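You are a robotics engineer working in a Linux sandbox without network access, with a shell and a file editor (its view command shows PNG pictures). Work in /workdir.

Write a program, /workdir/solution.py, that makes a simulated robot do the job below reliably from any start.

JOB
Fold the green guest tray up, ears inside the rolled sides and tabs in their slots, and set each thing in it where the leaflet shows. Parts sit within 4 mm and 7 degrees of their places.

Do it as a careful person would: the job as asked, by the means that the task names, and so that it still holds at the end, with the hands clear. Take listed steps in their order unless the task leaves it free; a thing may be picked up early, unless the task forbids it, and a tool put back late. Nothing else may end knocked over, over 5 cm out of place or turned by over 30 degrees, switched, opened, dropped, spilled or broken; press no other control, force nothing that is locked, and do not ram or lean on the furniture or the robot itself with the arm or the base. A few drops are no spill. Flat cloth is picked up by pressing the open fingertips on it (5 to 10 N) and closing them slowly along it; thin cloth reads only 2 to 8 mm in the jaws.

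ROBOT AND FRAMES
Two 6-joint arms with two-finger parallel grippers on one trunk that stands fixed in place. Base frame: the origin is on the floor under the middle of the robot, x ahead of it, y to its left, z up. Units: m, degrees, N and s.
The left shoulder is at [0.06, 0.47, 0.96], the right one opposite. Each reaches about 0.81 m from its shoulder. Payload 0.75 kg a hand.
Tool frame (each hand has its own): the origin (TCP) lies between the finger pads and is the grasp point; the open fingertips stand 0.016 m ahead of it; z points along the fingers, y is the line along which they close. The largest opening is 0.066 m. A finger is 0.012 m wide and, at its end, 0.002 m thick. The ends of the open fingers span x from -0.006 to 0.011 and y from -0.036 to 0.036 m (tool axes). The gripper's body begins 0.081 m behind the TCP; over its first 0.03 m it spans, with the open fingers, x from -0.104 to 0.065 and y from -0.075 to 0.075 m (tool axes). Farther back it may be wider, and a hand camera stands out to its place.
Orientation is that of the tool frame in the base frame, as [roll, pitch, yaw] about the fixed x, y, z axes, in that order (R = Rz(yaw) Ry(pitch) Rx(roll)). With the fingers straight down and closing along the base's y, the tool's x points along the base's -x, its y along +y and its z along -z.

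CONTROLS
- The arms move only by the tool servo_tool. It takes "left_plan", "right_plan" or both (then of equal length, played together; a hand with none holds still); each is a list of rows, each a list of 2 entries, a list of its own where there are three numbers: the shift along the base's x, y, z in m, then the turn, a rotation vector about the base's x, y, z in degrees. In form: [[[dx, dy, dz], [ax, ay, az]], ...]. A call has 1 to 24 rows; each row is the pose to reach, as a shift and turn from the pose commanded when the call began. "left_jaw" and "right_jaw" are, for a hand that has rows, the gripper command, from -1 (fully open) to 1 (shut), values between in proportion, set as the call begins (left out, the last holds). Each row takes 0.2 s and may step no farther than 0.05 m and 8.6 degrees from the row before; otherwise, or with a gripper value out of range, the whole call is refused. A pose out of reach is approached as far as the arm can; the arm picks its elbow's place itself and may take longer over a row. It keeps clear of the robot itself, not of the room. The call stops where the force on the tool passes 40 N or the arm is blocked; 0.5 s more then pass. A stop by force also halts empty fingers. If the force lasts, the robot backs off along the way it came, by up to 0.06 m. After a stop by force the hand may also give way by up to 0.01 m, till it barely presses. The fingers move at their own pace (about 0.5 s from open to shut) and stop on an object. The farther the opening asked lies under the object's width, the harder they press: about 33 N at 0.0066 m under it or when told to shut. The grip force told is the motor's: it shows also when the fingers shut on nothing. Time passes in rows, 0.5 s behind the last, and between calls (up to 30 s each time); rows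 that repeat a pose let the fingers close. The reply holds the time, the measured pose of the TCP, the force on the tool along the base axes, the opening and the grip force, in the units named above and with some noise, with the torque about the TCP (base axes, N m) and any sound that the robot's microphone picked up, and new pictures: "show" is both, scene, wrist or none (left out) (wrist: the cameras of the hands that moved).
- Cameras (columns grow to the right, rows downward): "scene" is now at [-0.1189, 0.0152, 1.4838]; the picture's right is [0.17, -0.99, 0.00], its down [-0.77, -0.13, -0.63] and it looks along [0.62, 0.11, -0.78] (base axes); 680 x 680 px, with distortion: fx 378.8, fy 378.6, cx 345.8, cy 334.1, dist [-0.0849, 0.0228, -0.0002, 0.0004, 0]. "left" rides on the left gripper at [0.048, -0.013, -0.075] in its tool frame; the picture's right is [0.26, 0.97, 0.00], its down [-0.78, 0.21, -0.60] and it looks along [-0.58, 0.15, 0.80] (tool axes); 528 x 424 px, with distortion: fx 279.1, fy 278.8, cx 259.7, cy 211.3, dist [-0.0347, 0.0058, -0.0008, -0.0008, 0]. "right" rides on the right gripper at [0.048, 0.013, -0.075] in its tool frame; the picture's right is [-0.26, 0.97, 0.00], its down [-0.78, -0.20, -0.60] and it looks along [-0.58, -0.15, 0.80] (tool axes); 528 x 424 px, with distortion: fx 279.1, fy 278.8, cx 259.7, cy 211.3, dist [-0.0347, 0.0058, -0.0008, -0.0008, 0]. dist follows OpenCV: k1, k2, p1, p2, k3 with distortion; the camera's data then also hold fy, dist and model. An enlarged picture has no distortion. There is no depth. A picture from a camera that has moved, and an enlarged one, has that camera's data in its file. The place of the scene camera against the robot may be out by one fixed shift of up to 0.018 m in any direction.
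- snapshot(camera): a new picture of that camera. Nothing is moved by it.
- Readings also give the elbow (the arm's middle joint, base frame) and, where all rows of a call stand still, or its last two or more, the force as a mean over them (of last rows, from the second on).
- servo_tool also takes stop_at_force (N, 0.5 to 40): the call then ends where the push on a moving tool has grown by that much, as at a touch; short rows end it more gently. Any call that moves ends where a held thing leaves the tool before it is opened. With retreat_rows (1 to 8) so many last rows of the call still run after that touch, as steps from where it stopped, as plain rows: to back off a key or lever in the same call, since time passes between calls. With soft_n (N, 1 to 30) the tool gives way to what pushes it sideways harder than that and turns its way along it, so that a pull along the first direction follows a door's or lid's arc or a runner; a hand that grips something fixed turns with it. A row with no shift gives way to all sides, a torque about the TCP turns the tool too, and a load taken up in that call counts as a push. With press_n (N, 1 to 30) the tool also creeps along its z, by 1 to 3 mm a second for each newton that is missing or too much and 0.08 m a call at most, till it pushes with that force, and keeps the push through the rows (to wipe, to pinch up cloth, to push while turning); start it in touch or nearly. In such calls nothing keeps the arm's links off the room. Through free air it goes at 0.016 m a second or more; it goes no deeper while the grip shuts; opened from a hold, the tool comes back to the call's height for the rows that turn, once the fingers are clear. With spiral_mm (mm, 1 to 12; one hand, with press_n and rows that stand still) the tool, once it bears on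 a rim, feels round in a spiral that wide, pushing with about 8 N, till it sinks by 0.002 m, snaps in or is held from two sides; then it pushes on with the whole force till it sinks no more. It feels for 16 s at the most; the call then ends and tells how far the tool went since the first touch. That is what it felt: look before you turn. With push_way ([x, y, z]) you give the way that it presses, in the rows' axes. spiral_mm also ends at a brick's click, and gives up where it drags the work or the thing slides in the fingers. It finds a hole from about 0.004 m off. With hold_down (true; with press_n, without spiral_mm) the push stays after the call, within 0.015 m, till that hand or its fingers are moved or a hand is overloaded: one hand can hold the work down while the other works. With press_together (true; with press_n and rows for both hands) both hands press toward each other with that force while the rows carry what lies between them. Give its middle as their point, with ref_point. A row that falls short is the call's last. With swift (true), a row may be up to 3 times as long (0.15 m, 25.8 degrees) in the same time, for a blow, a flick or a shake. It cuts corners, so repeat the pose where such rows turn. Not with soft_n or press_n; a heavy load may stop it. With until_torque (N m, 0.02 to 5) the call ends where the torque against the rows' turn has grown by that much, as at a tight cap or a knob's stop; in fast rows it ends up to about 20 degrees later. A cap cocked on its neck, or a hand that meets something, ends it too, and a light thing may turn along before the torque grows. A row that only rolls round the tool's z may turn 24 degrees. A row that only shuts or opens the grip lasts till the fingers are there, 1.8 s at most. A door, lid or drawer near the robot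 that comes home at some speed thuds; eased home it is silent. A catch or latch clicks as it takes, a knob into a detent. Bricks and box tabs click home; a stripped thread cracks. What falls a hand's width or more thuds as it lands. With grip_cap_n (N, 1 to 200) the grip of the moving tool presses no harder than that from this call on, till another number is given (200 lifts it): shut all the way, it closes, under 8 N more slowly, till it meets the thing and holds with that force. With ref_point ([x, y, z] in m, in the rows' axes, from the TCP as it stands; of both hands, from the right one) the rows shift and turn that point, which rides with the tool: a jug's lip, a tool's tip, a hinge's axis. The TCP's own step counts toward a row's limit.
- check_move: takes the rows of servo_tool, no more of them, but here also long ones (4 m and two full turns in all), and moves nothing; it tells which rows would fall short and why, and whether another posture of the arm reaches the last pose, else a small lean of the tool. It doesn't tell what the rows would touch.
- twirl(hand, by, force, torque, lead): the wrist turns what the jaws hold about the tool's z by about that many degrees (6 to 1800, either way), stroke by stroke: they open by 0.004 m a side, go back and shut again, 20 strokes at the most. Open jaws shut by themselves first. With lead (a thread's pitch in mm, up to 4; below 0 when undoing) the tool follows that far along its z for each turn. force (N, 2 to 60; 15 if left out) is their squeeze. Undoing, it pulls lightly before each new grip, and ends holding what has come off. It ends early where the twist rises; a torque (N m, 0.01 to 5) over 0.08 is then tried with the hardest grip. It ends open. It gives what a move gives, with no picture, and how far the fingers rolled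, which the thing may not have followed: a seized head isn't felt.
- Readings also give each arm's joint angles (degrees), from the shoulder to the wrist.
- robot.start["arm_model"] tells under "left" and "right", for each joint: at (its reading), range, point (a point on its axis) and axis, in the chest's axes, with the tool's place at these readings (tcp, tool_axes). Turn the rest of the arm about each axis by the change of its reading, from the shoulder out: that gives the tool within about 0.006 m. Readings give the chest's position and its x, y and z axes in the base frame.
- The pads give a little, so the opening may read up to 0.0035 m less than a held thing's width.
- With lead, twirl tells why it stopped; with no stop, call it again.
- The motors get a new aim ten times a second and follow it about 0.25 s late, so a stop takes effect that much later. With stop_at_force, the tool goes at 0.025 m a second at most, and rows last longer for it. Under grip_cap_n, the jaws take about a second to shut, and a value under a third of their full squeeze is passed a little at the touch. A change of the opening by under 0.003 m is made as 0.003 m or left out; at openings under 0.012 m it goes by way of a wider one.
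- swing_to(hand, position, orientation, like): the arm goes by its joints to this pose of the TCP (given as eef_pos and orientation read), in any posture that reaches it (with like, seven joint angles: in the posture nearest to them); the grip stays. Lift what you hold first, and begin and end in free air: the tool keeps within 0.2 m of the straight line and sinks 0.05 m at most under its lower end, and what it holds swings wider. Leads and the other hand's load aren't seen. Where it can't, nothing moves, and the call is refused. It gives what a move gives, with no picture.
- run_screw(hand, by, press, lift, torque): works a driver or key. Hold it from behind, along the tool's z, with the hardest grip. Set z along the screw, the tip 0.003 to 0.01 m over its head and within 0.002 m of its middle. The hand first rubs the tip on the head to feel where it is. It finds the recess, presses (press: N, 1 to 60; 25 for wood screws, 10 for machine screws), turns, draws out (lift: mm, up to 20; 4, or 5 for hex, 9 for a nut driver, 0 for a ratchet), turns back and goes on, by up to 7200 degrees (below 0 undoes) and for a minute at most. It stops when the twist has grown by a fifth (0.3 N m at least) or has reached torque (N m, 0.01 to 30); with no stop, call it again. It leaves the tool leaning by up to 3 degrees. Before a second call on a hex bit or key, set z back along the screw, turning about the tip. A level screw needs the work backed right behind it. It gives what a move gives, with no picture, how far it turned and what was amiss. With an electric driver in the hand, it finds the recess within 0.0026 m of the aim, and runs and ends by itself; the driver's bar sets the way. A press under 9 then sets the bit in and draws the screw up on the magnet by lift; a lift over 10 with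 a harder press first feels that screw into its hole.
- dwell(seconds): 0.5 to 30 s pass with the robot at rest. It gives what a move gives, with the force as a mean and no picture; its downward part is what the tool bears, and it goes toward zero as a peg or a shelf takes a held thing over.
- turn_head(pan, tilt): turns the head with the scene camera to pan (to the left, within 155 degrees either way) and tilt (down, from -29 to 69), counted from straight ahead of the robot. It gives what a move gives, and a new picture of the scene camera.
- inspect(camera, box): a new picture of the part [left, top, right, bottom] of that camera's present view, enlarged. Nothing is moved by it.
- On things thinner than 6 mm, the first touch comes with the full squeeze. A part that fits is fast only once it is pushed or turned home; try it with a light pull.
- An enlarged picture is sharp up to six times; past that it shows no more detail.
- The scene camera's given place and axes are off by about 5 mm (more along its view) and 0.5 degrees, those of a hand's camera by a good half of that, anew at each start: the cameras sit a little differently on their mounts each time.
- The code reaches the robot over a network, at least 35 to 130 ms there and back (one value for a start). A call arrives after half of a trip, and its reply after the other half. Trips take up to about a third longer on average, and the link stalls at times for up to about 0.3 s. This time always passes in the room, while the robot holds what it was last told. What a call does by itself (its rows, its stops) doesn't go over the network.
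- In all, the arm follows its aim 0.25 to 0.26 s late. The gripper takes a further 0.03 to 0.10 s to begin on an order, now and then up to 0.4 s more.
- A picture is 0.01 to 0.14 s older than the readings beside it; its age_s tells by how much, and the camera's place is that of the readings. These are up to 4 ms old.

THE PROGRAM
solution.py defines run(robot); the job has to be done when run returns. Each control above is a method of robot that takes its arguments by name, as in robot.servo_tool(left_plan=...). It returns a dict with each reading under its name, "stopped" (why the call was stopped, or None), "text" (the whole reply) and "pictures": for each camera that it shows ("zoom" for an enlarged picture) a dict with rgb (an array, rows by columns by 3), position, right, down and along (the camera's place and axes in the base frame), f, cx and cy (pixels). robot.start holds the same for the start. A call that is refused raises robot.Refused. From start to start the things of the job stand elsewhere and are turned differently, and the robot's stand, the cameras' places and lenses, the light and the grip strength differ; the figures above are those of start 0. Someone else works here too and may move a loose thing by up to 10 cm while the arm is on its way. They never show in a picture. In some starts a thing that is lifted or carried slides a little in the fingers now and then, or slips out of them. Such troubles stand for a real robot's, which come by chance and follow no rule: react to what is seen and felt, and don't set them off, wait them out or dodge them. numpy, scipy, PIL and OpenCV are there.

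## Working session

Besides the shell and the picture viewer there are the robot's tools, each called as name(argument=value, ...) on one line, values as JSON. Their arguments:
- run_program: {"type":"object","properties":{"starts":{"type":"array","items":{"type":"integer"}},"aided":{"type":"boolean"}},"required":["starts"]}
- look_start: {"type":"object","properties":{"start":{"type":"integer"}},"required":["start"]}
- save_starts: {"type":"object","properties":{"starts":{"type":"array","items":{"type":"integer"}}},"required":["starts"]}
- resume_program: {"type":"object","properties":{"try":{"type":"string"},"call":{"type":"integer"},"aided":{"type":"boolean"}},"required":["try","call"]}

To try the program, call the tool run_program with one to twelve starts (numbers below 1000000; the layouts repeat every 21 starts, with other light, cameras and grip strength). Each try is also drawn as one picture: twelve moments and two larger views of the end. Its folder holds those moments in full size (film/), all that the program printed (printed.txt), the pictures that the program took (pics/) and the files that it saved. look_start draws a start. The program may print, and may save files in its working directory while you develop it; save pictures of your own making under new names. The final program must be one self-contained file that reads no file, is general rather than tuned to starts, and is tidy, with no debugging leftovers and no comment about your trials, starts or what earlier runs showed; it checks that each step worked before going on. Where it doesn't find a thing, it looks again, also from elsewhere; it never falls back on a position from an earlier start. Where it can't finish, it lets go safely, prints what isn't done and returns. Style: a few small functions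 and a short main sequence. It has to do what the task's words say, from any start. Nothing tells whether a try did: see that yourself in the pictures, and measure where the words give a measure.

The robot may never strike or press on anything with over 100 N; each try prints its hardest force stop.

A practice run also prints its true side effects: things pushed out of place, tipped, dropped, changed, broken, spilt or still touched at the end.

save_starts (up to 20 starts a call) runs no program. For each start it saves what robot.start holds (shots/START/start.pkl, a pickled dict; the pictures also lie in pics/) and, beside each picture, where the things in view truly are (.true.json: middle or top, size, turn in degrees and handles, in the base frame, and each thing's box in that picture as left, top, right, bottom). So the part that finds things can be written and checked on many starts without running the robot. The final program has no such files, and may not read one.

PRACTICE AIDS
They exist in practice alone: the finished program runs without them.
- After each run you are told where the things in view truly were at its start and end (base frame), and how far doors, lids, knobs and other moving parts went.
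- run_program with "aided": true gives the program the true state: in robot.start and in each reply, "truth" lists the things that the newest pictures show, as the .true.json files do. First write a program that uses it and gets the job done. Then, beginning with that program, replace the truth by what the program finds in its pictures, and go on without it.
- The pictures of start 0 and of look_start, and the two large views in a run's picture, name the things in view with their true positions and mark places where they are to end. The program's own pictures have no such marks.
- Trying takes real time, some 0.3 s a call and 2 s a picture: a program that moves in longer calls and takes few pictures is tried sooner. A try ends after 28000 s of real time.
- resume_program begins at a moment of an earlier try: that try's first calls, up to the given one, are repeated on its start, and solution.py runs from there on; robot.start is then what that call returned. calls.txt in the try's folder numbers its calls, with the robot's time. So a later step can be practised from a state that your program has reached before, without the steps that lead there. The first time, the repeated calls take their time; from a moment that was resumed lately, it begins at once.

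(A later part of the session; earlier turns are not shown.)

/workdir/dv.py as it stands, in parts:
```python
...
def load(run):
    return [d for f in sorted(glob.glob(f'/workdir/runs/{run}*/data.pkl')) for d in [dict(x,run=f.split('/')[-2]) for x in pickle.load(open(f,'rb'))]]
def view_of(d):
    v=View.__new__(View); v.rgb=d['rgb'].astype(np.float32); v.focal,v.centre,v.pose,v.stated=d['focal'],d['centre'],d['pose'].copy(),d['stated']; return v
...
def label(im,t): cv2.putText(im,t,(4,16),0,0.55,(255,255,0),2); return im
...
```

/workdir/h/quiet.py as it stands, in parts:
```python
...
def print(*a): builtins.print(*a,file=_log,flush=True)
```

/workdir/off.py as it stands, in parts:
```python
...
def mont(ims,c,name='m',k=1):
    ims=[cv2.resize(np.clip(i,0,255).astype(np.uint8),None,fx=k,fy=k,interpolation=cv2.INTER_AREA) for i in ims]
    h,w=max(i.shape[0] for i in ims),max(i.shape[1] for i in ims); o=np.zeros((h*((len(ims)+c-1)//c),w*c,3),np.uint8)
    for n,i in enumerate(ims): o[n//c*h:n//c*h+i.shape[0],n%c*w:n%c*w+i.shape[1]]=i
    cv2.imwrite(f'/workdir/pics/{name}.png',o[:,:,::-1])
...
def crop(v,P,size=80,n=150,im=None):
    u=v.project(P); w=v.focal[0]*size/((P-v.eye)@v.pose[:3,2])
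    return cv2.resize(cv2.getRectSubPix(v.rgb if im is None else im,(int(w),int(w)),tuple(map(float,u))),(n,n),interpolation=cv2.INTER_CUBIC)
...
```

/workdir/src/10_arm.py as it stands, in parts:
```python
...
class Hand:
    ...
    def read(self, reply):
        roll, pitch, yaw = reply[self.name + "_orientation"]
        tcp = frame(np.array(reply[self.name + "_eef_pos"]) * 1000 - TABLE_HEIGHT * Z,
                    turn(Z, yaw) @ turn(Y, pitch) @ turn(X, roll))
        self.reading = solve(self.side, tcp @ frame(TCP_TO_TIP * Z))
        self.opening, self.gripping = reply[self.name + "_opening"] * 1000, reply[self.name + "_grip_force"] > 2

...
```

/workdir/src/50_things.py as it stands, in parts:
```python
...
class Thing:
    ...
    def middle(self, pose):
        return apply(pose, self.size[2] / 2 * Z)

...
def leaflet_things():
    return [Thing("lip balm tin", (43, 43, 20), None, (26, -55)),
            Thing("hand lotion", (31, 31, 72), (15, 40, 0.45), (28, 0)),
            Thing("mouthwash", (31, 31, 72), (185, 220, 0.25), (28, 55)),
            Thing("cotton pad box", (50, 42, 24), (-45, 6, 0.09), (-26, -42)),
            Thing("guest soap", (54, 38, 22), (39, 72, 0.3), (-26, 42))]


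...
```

run_program(starts=[2,9,13,16], aided=true)

```text
start 2: the program ran to its end; ended at 1058 s after 393 calls; force stops 0; side effects: none; picture: runs/077_start2/film.png
truly, at the start (base frame, m): green guest tray middle [0.465, -0.042, 0.741], turned -83.0 degrees; mouthwash middle [0.572, -0.307, 0.776], turned 107.0 degrees; hand lotion middle [0.568, 0.231, 0.776], turned -153.0 degrees; guest soap middle [0.426, 0.232, 0.751], turned 4.0 degrees; cotton pad box middle [0.477, -0.285, 0.752], turned 148.0 degrees; lip balm tin middle [0.505, 0.22, 0.75], turned -16.0 degrees; green guest tray left front ear middle [0.374, 0.075, 0.741], turned to -0.0 degrees (shut 90.0, open 0.0); green guest tray left wall top middle [0.446, 0.107, 0.741], turned to -0.0 degrees (shut 90.0, open 0.0); green guest tray left inner wall middle [0.443, 0.13, 0.741], turned to -0.0 degrees (shut 90.0, open 0.0); green guest tray left outer wall middle [0.449, 0.084, 0.741], turned to 0.0 degrees (shut 90.0, open 0.0); green guest tray right front ear middle [0.406, -0.178, 0.741], turned to 0.0 degrees (shut 90.0, open 0.0); green guest tray front wall middle [0.388, -0.052, 0.741], turned to -0.0 degrees (shut 90.0, open 0.0); green guest tray left back ear middle [0.523, 0.094, 0.741], turned to 0.0 degrees (shut 90.0, open 0.0); green guest tray right outer wall middle [0.481, -0.168, 0.741], turned to 0.0 degrees (shut 90.0, open 0.0); green guest tray right wall top middle [0.484, -0.191, 0.741], turned to -0.0 degrees (shut 90.0, open 0.0); green guest tray right inner wall middle [0.487, -0.214, 0.741], turned to -0.0 degrees (shut 90.0, open 0.0)
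truly, at the end (base frame, m): green guest tray middle [0.465, -0.042, 0.741], turned -83.0 degrees; mouthwash middle [0.41, -0.255, 0.776], turned -115.0 degrees; hand lotion middle [0.46, 0.189, 0.776], turned -147.0 degrees; guest soap middle [0.512, 0.225, 0.751], turned 80.0 degrees; cotton pad box middle [0.477, -0.285, 0.752], turned 148.0 degrees; lip balm tin middle [0.58, 0.145, 0.75], turned -63.0 degrees; large flush button middle [0.422, 0.465, 0.761], turned -90.0 degrees; small flush button middle [0.422, 0.392, 0.761], turned -90.0 degrees; small trim ring middle [0.422, 0.319, 0.754], turned -90.0 degrees; cover plate middle [0.546, 0.381, 0.767], turned -90.0 degrees; back plate middle [0.522, 0.615, 0.769], turned -90.0 degrees; flush plate board middle [0.552, 0.605, 0.749], turned -90.0 degrees; green guest tray right front ear middle [0.406, -0.178, 0.741], turned to 0.0 degrees (shut 90.0, open 0.0); green guest tray right inner wall middle [0.487, -0.214, 0.741], turned to -0.0 degrees (shut 90.0, open 0.0); flush plate leaflet middle [0.684, 0.545, 0.897], turned -90.0 degrees; green guest tray right wall top middle [0.484, -0.191, 0.741], turned to -0.0 degrees (shut 90.0, open 0.0)
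truly, parts that move: green guest tray left front ear turns from 90 (shut) to 0 (open) degrees: -0 at the start, -0 to -0 on the way, -0 at the end; green guest tray left wall top turns from 90 (shut) to 0 (open) degrees: -0 at the start, -0 to -0 on the way, -0 at the end; green guest tray left inner wall turns from 90 (shut) to 0 (open) degrees: -0 at the start, -0 to -0 on the way, -0 at the end; green guest tray left outer wall turns from 90 (shut) to 0 (open) degrees: 0 at the start, 0 to 0 on the way, 0 at the end; green guest tray right front ear turns from 90 (shut) to 0 (open) degrees: 0 at the start, 0 to 0 on the way, 0 at the end; green guest tray front wall turns from 90 (shut) to 0 (open) degrees: -0 at the start, -0 to -0 on the way, -0 at the end; green guest tray left back ear turns from 90 (shut) to 0 (open) degrees: 0 at the start, 0 to 0 on the way, 0 at the end; green guest tray right outer wall turns from 90 (shut) to 0 (open) degrees: 0 at the start, 0 to 0 on the way, 0 at the end

start 9: the program ran to its end; ended at 754 s after 275 calls; force stops 0; side effects: none; picture: runs/077_start9/film.png
truly, at the start (base frame, m): green guest tray middle [0.44, 0.057, 0.741], turned -100.0 degrees; mouthwash middle [0.344, -0.151, 0.776], turned -65.0 degrees; hand lotion middle [0.402, 0.296, 0.776], turned 113.0 degrees; guest soap middle [0.619, 0.327, 0.751], turned -55.0 degrees; cotton pad box middle [0.412, -0.194, 0.752], turned 180.0 degrees; lip balm tin middle [0.515, 0.322, 0.75], turned -91.0 degrees; green guest tray left inner wall middle [0.469, 0.228, 0.741], turned to -0.0 degrees (shut 90.0, open 0.0); green guest tray left wall top middle [0.465, 0.205, 0.741], turned to -0.0 degrees (shut 90.0, open 0.0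); green guest tray left front ear middle [0.387, 0.195, 0.741], turned to -0.0 degrees (shut 90.0, open 0.0); green guest tray left outer wall middle [0.461, 0.182, 0.741], turned to 0.0 degrees (shut 90.0, open 0.0); small trim ring middle [0.372, 0.419, 0.754], turned -90.0 degrees; green guest tray left back ear middle [0.536, 0.17, 0.741], turned to 0.0 degrees (shut 90.0, open 0.0); green guest tray right front ear middle [0.345, -0.056, 0.741], turned to 0.0 degrees (shut 90.0, open 0.0); cover plate middle [0.496, 0.481, 0.767], turned -90.0 degrees; small flush button middle [0.372, 0.492, 0.761], turned -90.0 degrees; guest tray leaflet middle [0.632, 0.055, 0.888], turned -90.0 degrees
truly, at the end (base frame, m): green guest tray middle [0.44, 0.046, 0.741], turned -99.0 degrees; mouthwash middle [0.356, -0.178, 0.776], turned -74.0 degrees; hand lotion middle [0.412, 0.318, 0.776], turned -3.0 degrees; guest soap middle [0.464, 0.288, 0.751], turned 91.0 degrees; cotton pad box middle [0.412, -0.194, 0.752], turned 180.0 degrees; lip balm tin middle [0.515, 0.322, 0.75], turned -91.0 degrees; small flush button middle [0.372, 0.492, 0.761], turned -90.0 degrees; small trim ring middle [0.372, 0.419, 0.754], turned -90.0 degrees; large flush button middle [0.372, 0.565, 0.761], turned -90.0 degrees; cover plate middle [0.496, 0.481, 0.767], turned -90.0 degrees; green guest tray left inner wall middle [0.467, 0.217, 0.741], turned to -0.0 degrees (shut 90.0, open 0.0); green guest tray left front ear middle [0.385, 0.184, 0.741], turned to 0.0 degrees (shut 90.0, open 0.0); green guest tray left wall top middle [0.464, 0.194, 0.741], turned to -0.0 degrees (shut 90.0, open 0.0); back plate middle [0.472, 0.715, 0.769], turned -90.0 degrees; flush plate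 leaflet middle [0.634, 0.645, 0.897], turned -90.0 degrees; flush plate board middle [0.502, 0.705, 0.749], turned -90.0 degrees
truly, parts that move: green guest tray left inner wall turns from 90 (shut) to 0 (open) degrees: -0 at the start, -0 to -0 on the way, -0 at the end; green guest tray left wall top turns from 90 (shut) to 0 (open) degrees: -0 at the start, -0 to -0 on the way, -0 at the end; green guest tray left front ear turns from 90 (shut) to 0 (open) degrees: -0 at the start, -0 to -0 on the way, 0 at the end; green guest tray left outer wall turns from 90 (shut) to 0 (open) degrees: 0 at the start, 0 to 0 on the way, 0 at the end; green guest tray left back ear turns from 90 (shut) to 0 (open) degrees: 0 at the start, 0 to 0 on the way, 0 at the end; green guest tray right front ear turns from 90 (shut) to 0 (open) degrees: 0 at the start, 0 to 0 on the way, 0 at the end; green guest tray right wall top turns from 90 (shut) to 0 (open) degrees: -0 at the start, -0 to -0 on the way, -0 at the end; green guest tray right inner wall turns from 90 (shut) to 0 (open) degrees: -0 at the start, -0 to -0 on the way, 0 at the end

start 13: the program ran to its end; ended at 756 s after 285 calls; force stops 0; side effects: none; picture: runs/077_start13/film.png
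truly, at the start (base frame, m): green guest tray middle [0.446, 0.026, 0.741], turned 92.0 degrees; mouthwash middle [0.43, -0.191, 0.776], turned -98.0 degrees; hand lotion middle [0.634, 0.318, 0.776], turned -48.0 degrees; guest soap middle [0.378, 0.306, 0.751], turned -73.0 degrees; cotton pad box middle [0.346, -0.195, 0.752], turned -174.0 degrees; lip balm tin middle [0.456, 0.304, 0.75], turned -111.0 degrees; green guest tray left back ear middle [0.374, -0.104, 0.741], turned to 0.0 degrees (shut 90.0, open 0.0); green guest tray right back ear middle [0.366, 0.151, 0.741], turned to 0.0 degrees (shut 90.0, open 0.0); green guest tray left outer wall middle [0.45, -0.101, 0.741], turned to 0.0 degrees (shut 90.0, open 0.0); green guest tray right inner wall middle [0.44, 0.199, 0.741], turned to -0.0 degrees (shut 90.0, open 0.0); green guest tray left wall top middle [0.451, -0.124, 0.741], turned to -0.0 degrees (shut 90.0, open 0.0); green guest tray right wall top middle [0.441, 0.176, 0.741], turned to -0.0 degrees (shut 90.0, open 0.0); green guest tray back wall middle [0.369, 0.023, 0.741], turned to -0.0 degrees (shut 90.0, open 0.0); green guest tray left inner wall middle [0.451, -0.147, 0.741], turned to -0.0 degrees (shut 90.0, open 0.0); green guest tray right outer wall middle [0.442, 0.153, 0.741], turned to 0.0 degrees (shut 90.0, open 0.0); green guest tray right front ear middle [0.517, 0.156, 0.741], turned to 0.0 degrees (shut 90.0, open 0.0)
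truly, at the end (base frame, m): green guest tray middle [0.446, 0.026, 0.741], turned 92.0 degrees; mouthwash middle [0.462, 0.265, 0.755], turned -124.0 degrees; hand lotion middle [0.34, 0.252, 0.776], turned -27.0 degrees; guest soap middle [0.378, 0.306, 0.751], turned -73.0 degrees; cotton pad box middle [0.346, -0.195, 0.752], turned -174.0 degrees; lip balm tin middle [0.454, 0.308, 0.75], turned -111.0 degrees; small flush button middle [0.372, 0.492, 0.761], turned -90.0 degrees; small trim ring middle [0.372, 0.419, 0.754], turned -90.0 degrees; large flush button middle [0.372, 0.565, 0.761], turned -90.0 degrees; cover plate middle [0.496, 0.481, 0.767], turned -90.0 degrees; green guest tray right inner wall middle [0.44, 0.199, 0.741], turned to -0.0 degrees (shut 90.0, open 0.0); back plate middle [0.472, 0.715, 0.769], turned -90.0 degrees; flush plate leaflet middle [0.634, 0.645, 0.897], turned -90.0 degrees; green guest tray right wall top middle [0.441, 0.176, 0.741], turned to -0.0 degrees (shut 90.0, open 0.0); green guest tray right back ear middle [0.366, 0.151, 0.741], turned to 0.0 degrees (shut 90.0, open 0.0); flush plate board middle [0.502, 0.705, 0.749], turned -90.0 degrees
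truly, parts that move: green guest tray left back ear turns from 90 (shut) to 0 (open) degrees: 0 at the start, 0 to 0 on the way, 0 at the end; green guest tray right back ear turns from 90 (shut) to 0 (open) degrees: 0 at the start, 0 to 0 on the way, 0 at the end; green guest tray left outer wall turns from 90 (shut) to 0 (open) degrees: 0 at the start, 0 to 0 on the way, 0 at the end; green guest tray right inner wall turns from 90 (shut) to 0 (open) degrees: -0 at the start, -0 to -0 on the way, -0 at the end; green guest tray left wall top turns from 90 (shut) to 0 (open) degrees: -0 at the start, -0 to -0 on the way, -0 at the end; green guest tray right wall top turns from 90 (shut) to 0 (open) degrees: -0 at the start, -0 to -0 on the way, -0 at the end; green guest tray back wall turns from 90 (shut) to 0 (open) degrees: -0 at the start, -0 to -0 on the way, -0 at the end; green guest tray left inner wall turns from 90 (shut) to 0 (open) degrees: -0 at the start, -0 to -0 on the way, -0 at the end

start 16: the program ran to its end; ended at 777 s after 275 calls; force stops 0; side effects: none; picture: runs/077_start16/film.png
truly, at the start (base frame, m): green guest tray middle [0.455, 0.051, 0.741], turned -109.0 degrees; mouthwash middle [0.572, -0.256, 0.776], turned 169.0 degrees; hand lotion middle [0.5, 0.283, 0.776], turned 15.0 degrees; guest soap middle [0.359, 0.245, 0.751], turned -87.0 degrees; cotton pad box middle [0.399, -0.19, 0.752], turned -119.0 degrees; lip balm tin middle [0.565, 0.28, 0.75], turned 87.0 degrees; green guest tray right front ear middle [0.342, -0.044, 0.741], turned to 0.0 degrees (shut 90.0, open 0.0); green guest tray right inner wall middle [0.398, -0.112, 0.741], turned to -0.0 degrees (shut 90.0, open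 0.0); green guest tray right wall top middle [0.406, -0.091, 0.741], turned to -0.0 degrees (shut 90.0, open 0.0); green guest tray right outer wall middle [0.413, -0.069, 0.741], turned to 0.0 degrees (shut 90.0, open 0.0); green guest tray front wall middle [0.382, 0.077, 0.741], turned to -0.0 degrees (shut 90.0, open 0.0); green guest tray right back ear middle [0.484, -0.094, 0.741], turned to 0.0 degrees (shut 90.0, open 0.0); green guest tray left front ear middle [0.425, 0.196, 0.741], turned to -0.0 degrees (shut 90.0, open 0.0); green guest tray left outer wall middle [0.496, 0.171, 0.741], turned to 0.0 degrees (shut 90.0, open 0.0); green guest tray left wall top middle [0.504, 0.193, 0.741], turned to -0.0 degrees (shut 90.0, open 0.0); guest tray leaflet middle [0.641, -0.001, 0.888], turned -90.0 degrees
truly, at the end (base frame, m): green guest tray middle [0.455, 0.051, 0.741], turned -109.0 degrees; mouthwash middle [0.341, -0.222, 0.776], turned 48.0 degrees; hand lotion middle [0.409, 0.265, 0.776], turned -93.0 degrees; guest soap middle [0.36, 0.248, 0.751], turned -88.0 degrees; cotton pad box middle [0.394, -0.188, 0.752], turned -119.0 degrees; lip balm tin middle [0.565, 0.28, 0.75], turned 87.0 degrees; small flush button middle [0.372, 0.442, 0.761], turned -90.0 degrees; large flush button middle [0.372, 0.515, 0.761], turned -90.0 degrees; small trim ring middle [0.372, 0.369, 0.754], turned -90.0 degrees; cover plate middle [0.496, 0.431, 0.767], turned -90.0 degrees; back plate middle [0.472, 0.665, 0.769], turned -90.0 degrees; flush plate board middle [0.502, 0.655, 0.749], turned -90.0 degrees; flush plate leaflet middle [0.634, 0.595, 0.897], turned -90.0 degrees; green guest tray left front ear middle [0.425, 0.196, 0.741], turned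 to -0.0 degrees (shut 90.0, open 0.0); green guest tray left inner wall middle [0.512, 0.215, 0.741], turned to -0.0 degrees (shut 90.0, open 0.0); green guest tray left wall top middle [0.504, 0.193, 0.741], turned to -0.0 degrees (shut 90.0, open 0.0)
truly, parts that move: green guest tray right front ear turns from 90 (shut) to 0 (open) degrees: 0 at the start, 0 to 0 on the way, 0 at the end; green guest tray right inner wall turns from 90 (shut) to 0 (open) degrees: -0 at the start, -0 to -0 on the way, -0 at the end; green guest tray right wall top turns from 90 (shut) to 0 (open) degrees: -0 at the start, -0 to -0 on the way, -0 at the end; green guest tray right outer wall turns from 90 (shut) to 0 (open) degrees: 0 at the start, 0 to 0 on the way, 0 at the end; green guest tray front wall turns from 90 (shut) to 0 (open) degrees: -0 at the start, -0 to -0 on the way, -0 at the end; green guest tray right back ear turns from 90 (shut) to 0 (open) degrees: 0 at the start, 0 to 0 on the way, 0 at the end; green guest tray left front ear turns from 90 (shut) to 0 (open) degrees: -0 at the start, -0 to -0 on the way, -0 at the end; green guest tray left outer wall turns from 90 (shut) to 0 (open) degrees: 0 at the start, 0 to 0 on the way, 0 at the end
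```

```bash
cd /workdir; for s in 2 9 13 16; do echo == $s; cat runs/077_start$s/log.txt | sed 's/ 0 0 0 0 0 0 0 0 0 0 0 0 p-\?1//' | cut -c1-220; done
```

```text
== 2
62|109 edge 353 board 279 right -312 place (419.4 0.0 0.0) leaflet (636.2 -32.6 0.3)
66|140   look (468.4 -40.6 7.6) sh [0.95] sc 0.66 0.51 0.57 0.78 0.84 8s err (0.0 0.0 0.0)
66|140 > carry hand lotion (563.4 227.6 90.0) r8 l
73|163   thing check 0.47 left corr [0.2 0.7] err [2.  0.5]
Setback: test drop
89|207   above 0.56 head True hand True tilt 90 err [ 6.8 13.5  0.5]
89|207   look (468.4 -40.6 7.6) sh [0.95] sc 0.56 12s err (-0.0 0.0 0.0) [hand lotion off [ -6.4 -20.   36.5] tilt 90] hand lotion lying [0.4 0.9 0. ]
89|207 > carry hand lotion (463.4 187.6 90.0) r3 l
96|222   thing check failed 0.36 [ 6.4 20. ]
Setback: the hand lotion is not where it was
106|255   above 0.51 head True hand True tilt 90 err [ 6.9 13.8  0.5]
106|255   look (468.4 -40.6 7.6) sh [0.95] sc 0.51 13s err (-0.0 0.0 0.0) [hand lotion off [ -6.3 -19.7  36.5] tilt 90] hand lotion lying [0.4 0.9 0. ]
106|255 > carry hand lotion (463.4 187.6 90.0) r4 l
114|272   thing check 0.35 left corr [0. 0.] err [ -6.3 -19.7]
148|346   above 0.56 head True hand True tilt 90 err [1.3 0.4 0.5]
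148|346   look (468.4 -40.6 7.6) sh [0.95] sc 0.56 14s err (-0.0 0.0 0.0) [hand lotion off [-1.9 36.2 36.5] tilt 90] hand lotion lying [ 0.1 -1.   0. ]
148|346 > carry lip balm tin (583.4 147.6 90.0) r5 l
155|369   thing check 0.60 left corr [0.1 0.3] err [ 1.7 -0. ]
185|433   above 0.62 head True hand True tilt 90 err [1.9 0.5 0.5]
185|433   look (468.4 -40.6 7.6) sh [0.95] sc 0.62 15s err (-0.0 0.0 -0.0) [hand lotion off [-1.9 36.3 36.5] tilt 90] hand lotion lying [ 0.1 -1.   0. ]
185|433 > carry hand lotion (483.4 247.6 90.0) r6 l
190|445   thing check 0.60 left corr [ 1.7 -0.8] err [-0.2 35.4]
207|484   look (468.4 -40.6 7.6) sh [0.95] sc 0.66 0.57 0.58 0.77 0.79 11s err (-0.0 0.0 -0.0)
207|484 > carry mouthwash (543.4 -262.4 90.0) r8 r
214|512   thing check 0.54 right corr [-0.2 -1.4] err [-2.3 -1.3]
Setback: test drop
237|570   above 0.58 head True hand True tilt 90 err [-2.2 -0.1  0.5]
237|570   look (468.4 -40.6 7.6) sh [0.95] sc 0.58 13s err (-0.0 0.0 0.0) [mouthwash off [ 31.3 -13.3  36.5] tilt 90] mouthwash lying [-0.9  0.4  0. ]
237|570 > carry mouthwash (413.4 -262.4 90.0) r1 r
240|608   thing check 0.57 right corr [0.6 0.9] err [ 31.9 -12.4]
261|651   look (468.4 -40.6 7.6) sh [0.95] sc 0.58 0.57 0.55 0.77 0.79 9s err (-0.0 0.0 -0.0)
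261|651 > carry hand lotion (503.4 227.6 90.0) r8 l
266|673   thing check 0.54 left corr [0.5 0.7] err [1.4 0.4]
Setback: test drop
287|724   above 0.67 head True hand True tilt 75 err [ 1.5 -2.2 -8.5]
287|724   look (468.4 -40.6 7.6) sh [0.95] sc 0.67 15s err (-0.0 0.0 -0.0) [hand lotion off [ 36.1 -12.1  27.5] tilt 75] hand lotion lying [-1.   0.3  0. ]
287|724 > carry hand lotion (463.4 187.6 90.0) r4 l
293|761   thing check failed 0.40 [-36.1  12.1]
Setback: the hand lotion is not where it was
302|793   above 0.69 head True hand True tilt 75 err [ 1.5 -2.2 -8.5]
302|793   look (468.4 -40.6 7.6) sh [0.95] sc 0.69 14s err (-0.0 0.0 0.0) [hand lotion off [ 36.1 -12.2  27.5] tilt 75] hand lotion lying [-1.   0.3  0. ]
302|793 > carry hand lotion (463.4 187.6 90.0) r5 l
305|826   thing check 0.41 left corr [0. 0.] err [ 36.1 -12.2]
323|869   look (468.4 -40.6 7.6) sh [0.95] sc 0.58 0.53 0.56 0.75 0.79 9s err (-0.0 0.0 0.0)
323|869 > carry mouthwash (543.4 -262.4 90.0) r8 r
328|892   thing check 0.61 right corr [-0.8 -1. ] err [-2.8 -0.2]
Setback: test drop
348|950   above 0.49 head True hand True tilt 90 err [-1.8 -1.2  0.5]
348|950   look (468.4 -40.6 7.6) sh [0.95] sc 0.49 17s err (-0.0 0.0 0.0) [mouthwash off [-20.6  29.5  36.5] tilt 90] mouthwash lying [ 0.5 -0.9  0. ]
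348|950 > carry mouthwash (413.4 -252.4 90.0) r8 r
353|962   thing check 0.47 right corr [ 0.2 -1.4] err [-20.4  28.1]
376|1008   look (468.4 -40.6 7.6) sh [0.95] sc 0.58 0.53 0.50 0.77 0.79 10s err (-0.0 0.0 -0.0)
376|1008 > carry guest soap (513.4 227.6 90.0) r8 l
380|1027   thing check 0.79 left corr [-0.   0.9] err [1.5 0.8]
Setback: test drop
393|1054   look (468.4 -40.6 7.6) sh [0.95] sc 0.58 0.45 0.49 0.78 0.79 10s err (-0.0 0.0 0.0)
The tray is folded and filled.
393|1054 end
== 9
56|105 edge 303 board 376 right -202 place (385.0 40.0 0.0) leaflet (580.0 58.3 -0.3)
60|136   look (442.8 56.5 -9.4) sh [0.94] sc 0.61 0.51 0.57 0.79 0.88 7s err (0.0 0.0 0.0)
60|136 > carry hand lotion (452.5 298.2 90.0) r8 l
64|157   thing check 0.44 left corr [1.8 1.4] err [2.6 1.2]
Setback: test drop
84|205   above 0.58 head True hand True tilt 90 err [1.9 0.1 0.5]
84|205   look (442.6 45.6 -8.8) sh [0.93] sc 0.58 11s err (-0.3 0.0 -0.4) [hand lotion off [15.7 33.4 36.5] tilt 90] hand lotion lying [-0.4 -0.9  0. ]
84|205 > carry hand lotion (412.5 318.2 90.0) r8 l
89|218   thing check 0.53 left corr [-2.1 -0.1] err [13.6 33.3]
106|264   look (442.6 45.6 -8.8) sh [0.94] sc 0.61 0.49 0.59 0.82 0.88 10s err (-0.3 0.0 -0.4)
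106|264 > carry mouthwash (502.5 -151.8 90.0) r8 r
112|288   thing check 0.73 right corr [ 0.2 -0.4] err [-2.8  0.2]
Setback: test drop
130|346   above 0.71 head True hand True tilt 88 err [-2.7 -0.8 -1.5]
130|346   look (442.6 45.6 -8.9) sh [0.92] sc 0.71 14s err (-0.3 0.0 -0.4) [mouthwash off [ 30.9 -13.7  34.5] tilt 88] mouthwash lying [-0.9  0.4  0. ]
130|346 > carry mouthwash (352.5 -171.8 90.0) r6 r
135|361   thing check 0.66 right corr [1.1 1.8] err [ 32.1 -11.9]
157|406   look (442.6 45.6 -8.8) sh [0.94] sc 0.51 0.49 0.57 0.82 0.88 10s err (-0.3 0.0 -0.4)
157|406 > carry hand lotion (452.5 318.2 90.0) r8 l
161|430   thing check 0.51 left corr [0.9 1.8] err [1.6 0.8]
Setback: test drop
180|480   above 0.69 head True hand True tilt 90 err [2.3 0.1 0.5]
180|480   look (442.6 45.6 -8.8) sh [0.94] sc 0.69 14s err (-0.3 0.0 -0.4) [hand lotion off [ 36.4 -11.6  36.5] tilt 90] hand lotion lying [-0.9  0.3  0. ]
180|480 > carry hand lotion (412.5 318.2 90.0) r6 l
186|498   thing check 0.59 left corr [-1.1 -0.3] err [ 35.3 -11.9]
206|550   look (442.6 45.6 -8.8) sh [0.94] sc 0.51 0.52 0.58 0.82 0.88 10s err (-0.3 0.0 -0.4)
206|550 > carry mouthwash (502.5 -151.8 90.0) r8 r
210|573   thing check 0.74 right corr [ 0.4 -0.2] err [-2.4  0.9]
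Setback: test drop
228|631   above 0.52 head True hand True tilt 90 err [-2.6 -0.9  0.5]
228|631   look (442.6 45.6 -8.8) sh [0.94] sc 0.52 14s err (-0.3 0.0 -0.4) [mouthwash off [-21.4  29.8  36.5] tilt 90] mouthwash lying [ 0.5 -0.9  0. ]
228|631 > carry mouthwash (352.5 -171.8 90.0) r8 r
232|643   thing check 0.58 right corr [-0.6 -0.5] err [-21.9  29.3]
248|682   look (442.6 45.6 -8.8) sh [0.94] sc 0.58 0.51 0.57 0.79 0.88 11s err (-0.3 0.0 -0.4)
248|682 > carry guest soap (462.5 288.2 90.0) r8 l
256|710   thing check 0.69 left corr [0.8 1.8] err [ 1.8 -1. ]
Setback: test drop
275|750   look (442.6 45.6 -8.8) sh [0.94] sc 0.57 0.53 0.58 0.72 0.88 11s err (-0.3 0.0 -0.4)
The tray is folded and filled.
275|750 end
== 13
58|106 edge 298 board 376 right -203 place (385.0 40.0 0.0) leaflet (564.3 22.0 1.7)
62|138   look (443.9 25.0 1.9) sh [0.93] sc 0.60 0.55 0.70 0.78 0.86 8s err (0.0 -0.0 -0.0)
62|138 > carry hand lotion (508.0 317.1 90.0) r8 l
69|167   thing check 0.55 left corr [-0.8  0.6] err [-2.2  0.5]
Setback: test drop
Setback: the arm did not follow
91|219   above 0.58 head True hand True tilt 90 err [ 5.1 14.6  0.5]
91|219   look (443.9 25.0 1.9) sh [0.93] sc 0.58 10s err (-0.0 0.0 -0.0) [hand lotion off [ -9.  -18.5  36.5] tilt 90] hand lotion lying [0.4 0.9 0. ]
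91|219 > carry hand lotion (428.0 257.1 90.0) r6 l
96|232   thing check failed 0.54 [ 9.  18.5]
Setback: the hand lotion is not where it was
105|263   above 0.56 head True hand True tilt 90 err [ 5.1 14.2  0.5]
105|263   look (443.9 25.0 1.9) sh [0.94] sc 0.56 13s err (-0.0 -0.0 -0.0) [hand lotion off [ -8.4 -19.2  36.5] tilt 90] hand lotion lying [0.4 0.9 0. ]
105|263 > carry hand lotion (428.0 257.1 90.0) r6 l
112|280   thing check 0.52 left corr [0. 0.] err [ -8.4 -19.2]
139|350   above 0.32 head True hand False tilt 180 err [ 0.  -4.9  0. ]
139|350   look (443.9 25.0 1.9) sh [0.93] sc 0.32 15s err (-0.0 -0.0 -0.0) [hand lotion off [ 0.  -4.9  0. ] tilt 180]
139|350 > carry mouthwash (338.0 207.1 90.0) r-0 r
145|376   thing check 0.66 right corr [ 0.  -0.2] err [ 0.8 -0. ]
Setback: test drop
164|436   above 0.33 head True hand False tilt 180 err [ 0.3 -4.7  0. ]
167|446   above 0.71 head True hand True tilt 91 err [-0.7 -0.9  0.5]
167|446   look (443.9 25.0 1.9) sh [0.93] sc 0.71 18s err (-0.0 -0.0 -0.0) [hand lotion off [ 0.3 -4.7  0. ] tilt 180] [mouthwash off [ 32.8 -14.1  36.5] tilt 91] mouthwash lying [-0.9  0.4  0. ]
167|446 > carry mouthwash (348.0 217.1 90.0) r8 l
176|463   thing check 0.51 left corr [-3.3 -0.1] err [ 29.5 -14.2]
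197|522   above 0.38 head True hand False tilt 180 err [-0.6 -4.2  0. ]
197|522   look (443.9 25.0 1.9) sh [0.93] sc 0.38 12s err (-0.0 0.0 0.0) [hand lotion off [-0.6 -4.2  0. ] tilt 180]
197|522 > carry hand lotion (428.0 257.1 90.0) r8 l
202|537   thing check failed 0.25 [0.6 4.2]
Setback: the hand lotion is not where it was
212|570   above 0.35 head False hand False tilt 180 err [ 0.5 -4.1  0. ]
212|570   look (443.9 25.0 1.9) sh [0.93] sc 0.35 13s err (0.0 -0.0 0.0) [hand lotion off [ 0.5 -4.1  0. ] tilt 180]
212|570 > carry mouthwash (478.0 257.1 90.0) r8 l
216|585   thing check 0.63 left corr [ 0.1 -0.1] err [-1.4 -0.3]
Setback: test drop
238|643   above 0.34 head True hand False tilt 180 err [-1.2 -4.6  0. ]
241|653   above 0.63 head True hand True tilt 90 err [-0.3  0.9  0.5]
241|653   look (443.9 25.0 1.9) sh [0.93] sc 0.63 19s err (-0.0 -0.0 -0.0) [hand lotion off [-1.2 -4.6  0. ] tilt 180] [mouthwash off [ 29.5 -19.2  36.5] tilt 90] mouthwash lying [-0.8  0.6  0. ]
241|653 > carry hand lotion (338.0 247.1 90.0) r8 l
245|670   thing check 0.21 left corr [0. 0.] err [-1.2 -4.6]
Not done: folding and filling the tray (not to be found: hand lotion).
285|756 end
== 16
56|103 edge 306 board 321 right -270 place (385.0 0.0 0.0) leaflet (592.2 -4.7 -0.6)
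60|136   look (460.9 45.9 -19.6) sh [0.94] sc 0.62 0.52 0.59 0.68 0.92 8s err (-0.0 0.0 0.0)
60|136 > carry hand lotion (456.2 270.2 90.0) r8 l
68|160   thing check 0.52 left corr [0.3 0.7] err [-1.  -0.7]
Setback: test drop
85|204   above 0.54 head True hand True tilt 90 err [ 5.7 13.   0.5]
85|204   look (460.9 45.9 -19.6) sh [0.92] sc 0.54 11s err (-0.0 0.0 -0.0) [hand lotion off [ -8.6 -20.   36.5] tilt 90] hand lotion lying [0.4 0.9 0. ]
85|204 > carry hand lotion (416.2 260.2 90.0) r6 l
90|216   thing check failed 0.50 [ 8.6 20. ]
Setback: the hand lotion is not where it was
100|248   above 0.52 head True hand True tilt 90 err [ 6.1 13.8  0.5]
100|248   look (461.0 45.9 -19.6) sh [0.94] sc 0.52 13s err (0.0 0.0 -0.0) [hand lotion off [ -7.6 -19.5  36.5] tilt 90] hand lotion lying [0.4 0.9 0. ]
100|248 > carry hand lotion (416.2 260.2 90.0) r6 l
104|260   thing check 0.52 left corr [0. 0.] err [ -7.6 -19.5]
126|304   look (460.9 45.9 -19.6) sh [0.93] sc 0.61 0.43 0.60 0.69 0.92 12s err (-0.0 0.0 0.0) [hand lotion off [3.9 1.4 0. ] tilt 180]
126|304 > carry mouthwash (456.2 -219.8 90.0) r8 r
130|329   thing check 0.60 right corr [ 0.9 -1.1] err [ 1.7 -0.6]
Setback: test drop
Setback: the arm did not follow
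149|380   above 0.36 head True hand False tilt 180 err [-0.4 -4.4  0. ]
154|397   above 0.55 head False hand False tilt 0 err [ 0.5 -1.8  0. ]
154|397   look (460.9 45.9 -19.5) sh [0.93] sc 0.55 16s err (-0.0 0.0 0.0) [hand lotion off [-0.4 -4.4  0. ] tilt 180]
154|397 > carry hand lotion (446.2 260.2 90.0) r8 l
161|414   thing check failed 0.21 [0.4 4.4]
Setback: the hand lotion is not where it was
171|449   above 0.36 head True hand False tilt 180 err [-0.7 -4.6  0. ]
171|449   look (460.9 45.9 -19.6) sh [0.93] sc 0.36 15s err (-0.0 0.0 0.0) [hand lotion off [-0.7 -4.6  0. ] tilt 180]
171|449 > carry mouthwash (456.2 -219.8 90.0) r8 r
177|466   thing check 0.60 right corr [ 0.4 -1.5] err [ 0.8 -1.3]
Setback: test drop
200|521   above 0.37 head True hand False tilt 180 err [-0.5 -4.5  0. ]
205|539   above 0.54 head True hand True tilt 71 err [  1.8  -3.8 -10.5]
205|539   look (460.9 45.9 -19.6) sh [0.93] sc 0.54 19s err (-0.0 0.0 -0.0) [hand lotion off [-0.5 -4.5  0. ] tilt 180] [mouthwash off [37.3 -9.7 25.5] tilt 71] mouthwash lying [-1.   0.2  0. ]
205|539 > carry mouthwash (346.2 -229.8 90.0) r1 r
208|570   thing check failed 0.25 [-37.3   9.7]
Setback: the mouthwash is not where it was
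219|604   above 0.35 head False hand False tilt 180 err [ 0.4 -4.   0. ]
224|622   above 0.59 head True hand True tilt 71 err [  1.6  -3.8 -10.5]
224|622   look (460.9 45.9 -19.5) sh [0.93] sc 0.59 18s err (-0.0 0.0 0.0) [hand lotion off [ 0.4 -4.   0. ] tilt 180] [mouthwash off [ 37.  -10.   25.5] tilt 71] mouthwash lying [-1.   0.2  0. ]
224|622 > carry mouthwash (346.2 -229.8 90.0) r1 r
227|650   thing check 0.27 right corr [0. 0.] err [ 37. -10.]
253|719   above 0.37 head True hand False tilt 180 err [-0.3 -4.8  0. ]
253|719   look (460.9 45.9 -19.5) sh [0.94] sc 0.37 15s err (-0.0 0.0 0.0) [hand lotion off [-0.3 -4.8  0. ] tilt 180]
253|719 > carry guest soap (366.2 240.2 90.0) r8 l
257|730   thing check 0.67 left corr [0.3 0.6] err [-0.5  0.1]
Setback: test drop
275|777   above 0.36 head True hand False tilt 180 err [-0.7 -4.5  0. ]
275|777   look (460.9 45.9 -19.5) sh [0.93] sc 0.36 15s err (-0.0 0.0 0.0) [hand lotion off [-0.7 -4.5  0. ] tilt 180]
The tray is folded and filled.
275|777 end
```

```bash
cd /workdir && cat dv.py | head -60; cat off.py; cat t76.py
```

```text
exec(open('/workdir/off.py').read())
def load(run):
    return [d for f in sorted(glob.glob(f'/workdir/runs/{run}*/data.pkl')) for d in [dict(x,run=f.split('/')[-2]) for x in pickle.load(open(f,'rb'))]]
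def view_of(d):
    v=View.__new__(View); v.rgb=d['rgb'].astype(np.float32); v.focal,v.centre,v.pose,v.stated=d['focal'],d['centre'],d['pose'].copy(),d['stated']; return v
def wire(v,tray,im=None,col=(255,0,255)):
    im=np.clip(v.rgb,0,255).astype(np.uint8).copy() if im is None else im
    for p in tray.polygons(): cv2.polylines(im,[np.round(v.project(p)*16).astype(np.int32)],True,col,1,cv2.LINE_AA,4)
    return im
def label(im,t): cv2.putText(im,t,(4,16),0,0.55,(255,255,0),2); return im
def bench_at(path):
    st=pickle.load(open(path,'rb')); rig=NoRig(); things=leaflet_things()
    for h,d in zip(rig.hands,st['hands']): h.__dict__.update(d)
    for t,p in zip(things,st['things']): t.pose=p
    b=Bench.__new__(Bench); b.__dict__.update(st['rest']); b.rig,b.tray,b.things=rig,Tray(*st['tray'][:3],printed=st['tray'][-1]),things; return b
def why(side,steps,obs,touch):
    w=[]
    for i,step in enumerate(steps):
        j=solve(side,step.pose); w.append((602-np.linalg.norm(shoulder_to_wrist(side,step.pose)),'reach',i))
        w+=[(v,'lo%d'%k,i) for k,v in enumerate(j-JOINT_LOW)]+[(v,'hi%d'%k,i) for k,v in enumerate(JOINT_HIGH-j)]
        P=hand_points(step); w+=[(b.distance(P),'hand' if isinstance(b,OtherHand) else 'box%d'%k,i) for k,b in enumerate(obs)]+[(b.distance(P[:len(BODY)]),'pan%d'%k,i) for k,b in enumerate(touch)]
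    return '%d:%s@%d'%min(w)
def explain(b,f,*a):
    def approach(hand,options):
        options=list(options); o=b.rig.other(hand); obs=b.obstacles()+([OtherHand(o.st)] if getattr(o,'st',None) else []); touch=b.panels(PADDING)+[b.table()]
        print(' '.join('%d/'%k+why(hand.side,moved(st,b.tray.pose),obs,touch) for k,st in enumerate(options)))
        st,room=roomiest(options,lambda st:margin(hand.side,moved(st,b.tray.pose),obs,touch),2); hand.st=st[-1].moved(b.tray.pose); return st
    b.approach=approach; f(b,*a)
import glob,pickle,sys,time
exec(''.join(open(f).read() for f in sorted(glob.glob('/workdir/src/*.py'))))
np.set_printoptions(precision=2, suppress=True, linewidth=170)
def sets():
    for f in sorted(glob.glob('/workdir/runs/04[34]*/out.pkl'),key=lambda f:int(f.split('start')[1].split('/')[0])):
        yield int(f.split('start')[1].split('/')[0]),pickle.load(open(f,'rb'))
def truths(*rs):
    T={}
    for r in rs:
        for t in r.get('truth') or []: T[t['name'].replace('green guest ','')]=t
    return T
def mm(p): return np.array(p)*1000-TABLE_HEIGHT*Z
def mont(ims,c,name='m',k=1):
    ims=[cv2.resize(np.clip(i,0,255).astype(np.uint8),None,fx=k,fy=k,interpolation=cv2.INTER_AREA) for i in ims]
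    h,w=max(i.shape[0] for i in ims),max(i.shape[1] for i in ims); o=np.zeros((h*((len(ims)+c-1)//c),w*c,3),np.uint8)
    for n,i in enumerate(ims): o[n//c*h:n//c*h+i.shape[0],n%c*w:n%c*w+i.shape[1]]=i
    cv2.imwrite(f'/workdir/pics/{name}.png',o[:,:,::-1])
def dots(im,P,col,r=0):
    for u,v in np.round(P).astype(int):
        if 0<=u<im.shape[1] and 0<=v<im.shape[0]: im[max(v-r,0):v+r+1,max(u-r,0):u+r+1]=col
class FakeRobot:
    def __init__(s,d): s.start=d['start']
def calib(d,idx=(0,1,2,3,5,6,7,8)):
    rig=Rig(FakeRobot(d)); tray=Tray(np.eye(4))
    roughly_place(View(d['scene']['pictures']['scene']),tray); rough=tray.pose.copy()
    scene=View(d['zooms'][0]['pictures']['zoom']); shots={}
    for k,h in enumerate(rig.hands):
        shots[h]=[(View(r['pictures'][n]),q) for n,q,r in [d['hand'][10*k+i] for i in idx]]
        for v,q in shots[h]: v.pose=h.camera(q,v.stated)
    shares=calibrate(rig,tray,scene,shots)
    return rig,tray,scene,shots,shares,rough
cal=pickle.load(open('/workdir/cal.pkl','rb'))
def true_error(s,T):
    c=mm(T['tray']['centre']); return flat_pose(c[0],c[1],wrap(T['tray']['yaw']+90,180))@inverse(cal[s][2])
def crop(v,P,size=80,n=150,im=None):
    u=v.project(P); w=v.focal[0]*size/((P-v.eye)@v.pose[:3,2])
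    return cv2.resize(cv2.getRectSubPix(v.rgb if im is None else im,(int(w),int(w)),tuple(map(float,u))),(n,n),interpolation=cv2.INTER_CUBIC)
def solid(t,shrink=1.5):
    l,w,h=np.array(t['size'])*1000; c=mm(t['centre']); P=flat_pose(c[0],c[1],t['yaw'])
    if l==w:
        h=50 if h>50 else h; a=np.arange(0,360,15); return apply(P,np.vstack([np.c_[cos(a)*(l/2-shrink),sin(a)*(l/2-shrink),z+0*a] for z in (shrink,h-shrink)]))
    return apply(P,np.array(list(product((-l/2+shrink,l/2-shrink),(-w/2+shrink,w/2-shrink),(shrink,h-shrink)))))
def hullmask(v,P):
    m=np.zeros(v.rgb.shape[:2],np.uint8); cv2.fillConvexPoly(m,cv2.convexHull(v.project(P).astype(np.float32)).astype(int),1); return m>0
import json
def layout(s):
    T={}
    for f in glob.glob(f'/workdir/shots/{s}/pics/*.true.json'):
        for t in json.load(open(f))['things']: T[t['name'].replace('green guest ','')]=t
    for f in glob.glob(f'/workdir/runs/04[2-4]*_start{s}/out.pkl'):
        d=pickle.load(open(f,'rb'))
        if 'zooms' in d: T={**truths(d['start'],d['scene'],*d['zooms'],*[h[2] for h in d['hand']]),**T}
    return T
class NoRig(Rig):
    def __init__(s): super().__init__(FakeRobot({'start':pickle.load(open('/workdir/shots/0/start.pkl','rb'))}))
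    def travel(s,*a): pass
    def follow(s,*a): pass
def true_bench(s,LAY=pickle.load(open('/workdir/layouts.pkl','rb'))):
    T=LAY[s]; things=leaflet_things(); c=mm(T['tray']['centre'])
    for th in things: p=mm(T[th.name]['centre']); th.pose=flat_pose(p[0],p[1],T[th.name]['yaw'])
    if 'small trim ring' in T: edge,board=mm(T['small trim ring']['centre'])[:2]-[72,44]
    else: edge={2:350,3:350,5:300,8:300,16:300}[s]; board=np.ceil((max(t.pose[1,3] for t in things)+10)/50)*50+25
    l=T.get('guest tray leaflet'); L=flat_pose(*mm(l['centre'])[:2],l['yaw']+90)@frame([-57,0,0]) if l else flat_pose(edge+275,c[1]+10,0)
    for f in glob.glob(f'/workdir/runs/06[5-9]_start{s}/ck*.pkl')[:1]:
        st=pickle.load(open(f,'rb')); L=inverse(st['E'])@st['rest']['leaflet']
    b=Bench(NoRig(),Tray(flat_pose(c[0],c[1],wrap(T["tray"]["yaw"]+90,180))),things,edge,board,L,min(t.pose[1,3] for t in things)-8); b.check_tray=lambda h:None
    return b
def why(side,steps,boxes):
    w=[]
    for i,step in enumerate(steps):
        j=solve(side,step.pose); w.append((602-np.linalg.norm(shoulder_to_wrist(side,step.pose)),'reach',i))
        w+=[(v,'lo%d'%k,i) for k,v in enumerate(j-JOINT_LOW)]+[(v,'hi%d'%k,i) for k,v in enumerate(JOINT_HIGH-j)]
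        P=hand_points(step); w+=[(b.distance(P),'box%d'%k,i) for k,b in enumerate(boxes)]
    m=min(w); return '%d:%s@%d'%m
exec(open('dv.py').read())
from multiprocessing import Pool
def one(run):
    out=[]
    for d in load(run):
        if d['kind']!='thing': continue
        hn,name,p=d['extra']; ths=leaflet_things()
        for t in ths: t.pose=d['believed'][t.name]
        th=[t for t in ths if t.name==name][0]
        if th.round: continue
        v=view_of(d); tray=Tray(*d['belief']); th.pose=p@flat_pose(3,3,90)
        hidden=silhouettes(v,[o for o in ths if o.size[2]>th.size[2]])|screened(v,tray,p[:3,3])|grown(gripper(v),2)
        s,pose=fit_outline(v,th,hidden|~v.contains(v.pixels,2),th.pose)
        out.append((s,wrap(yaw_of(pose)-yaw_of(d['things'][name]),180)))
    return out
runs=[f.split('/')[-2] for r in sys.argv[1:] for f in sorted(glob.glob('runs/%s*/data.pkl'%r))]
with Pool(2) as p: E=np.array(sum(p.map(one,runs),[]))
print(len(E),(abs(E[:,1])>8).sum(),np.sort(E[:,0]))
```

```bash
cd /workdir && cat > t81.py <<'E'
exec(open('dv.py').read())
ims=[]
for d in load('077')+load('076'):
    if d['kind']=='above':
        v=view_of(d); name,p=d['extra']; th=[t for t in leaflet_things() if t.name==name][0]
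        if d['tilts'][name] in(0,) : continue
        P=d['believed'][name]; im=np.clip(v.rgb,0,255).astype(np.uint8).copy()
        c=crop(v,th.middle(P),130,210); ims.append(label(np.clip(c,0,255).astype(np.uint8).copy(),'%s %d %d'%(d['run'][9:],d['n'],d['tilts'][name])))
print(len(ims)); mont(ims,7)
E
OMP_NUM_THREADS=1 python3 t81.py
```

```text
32
```

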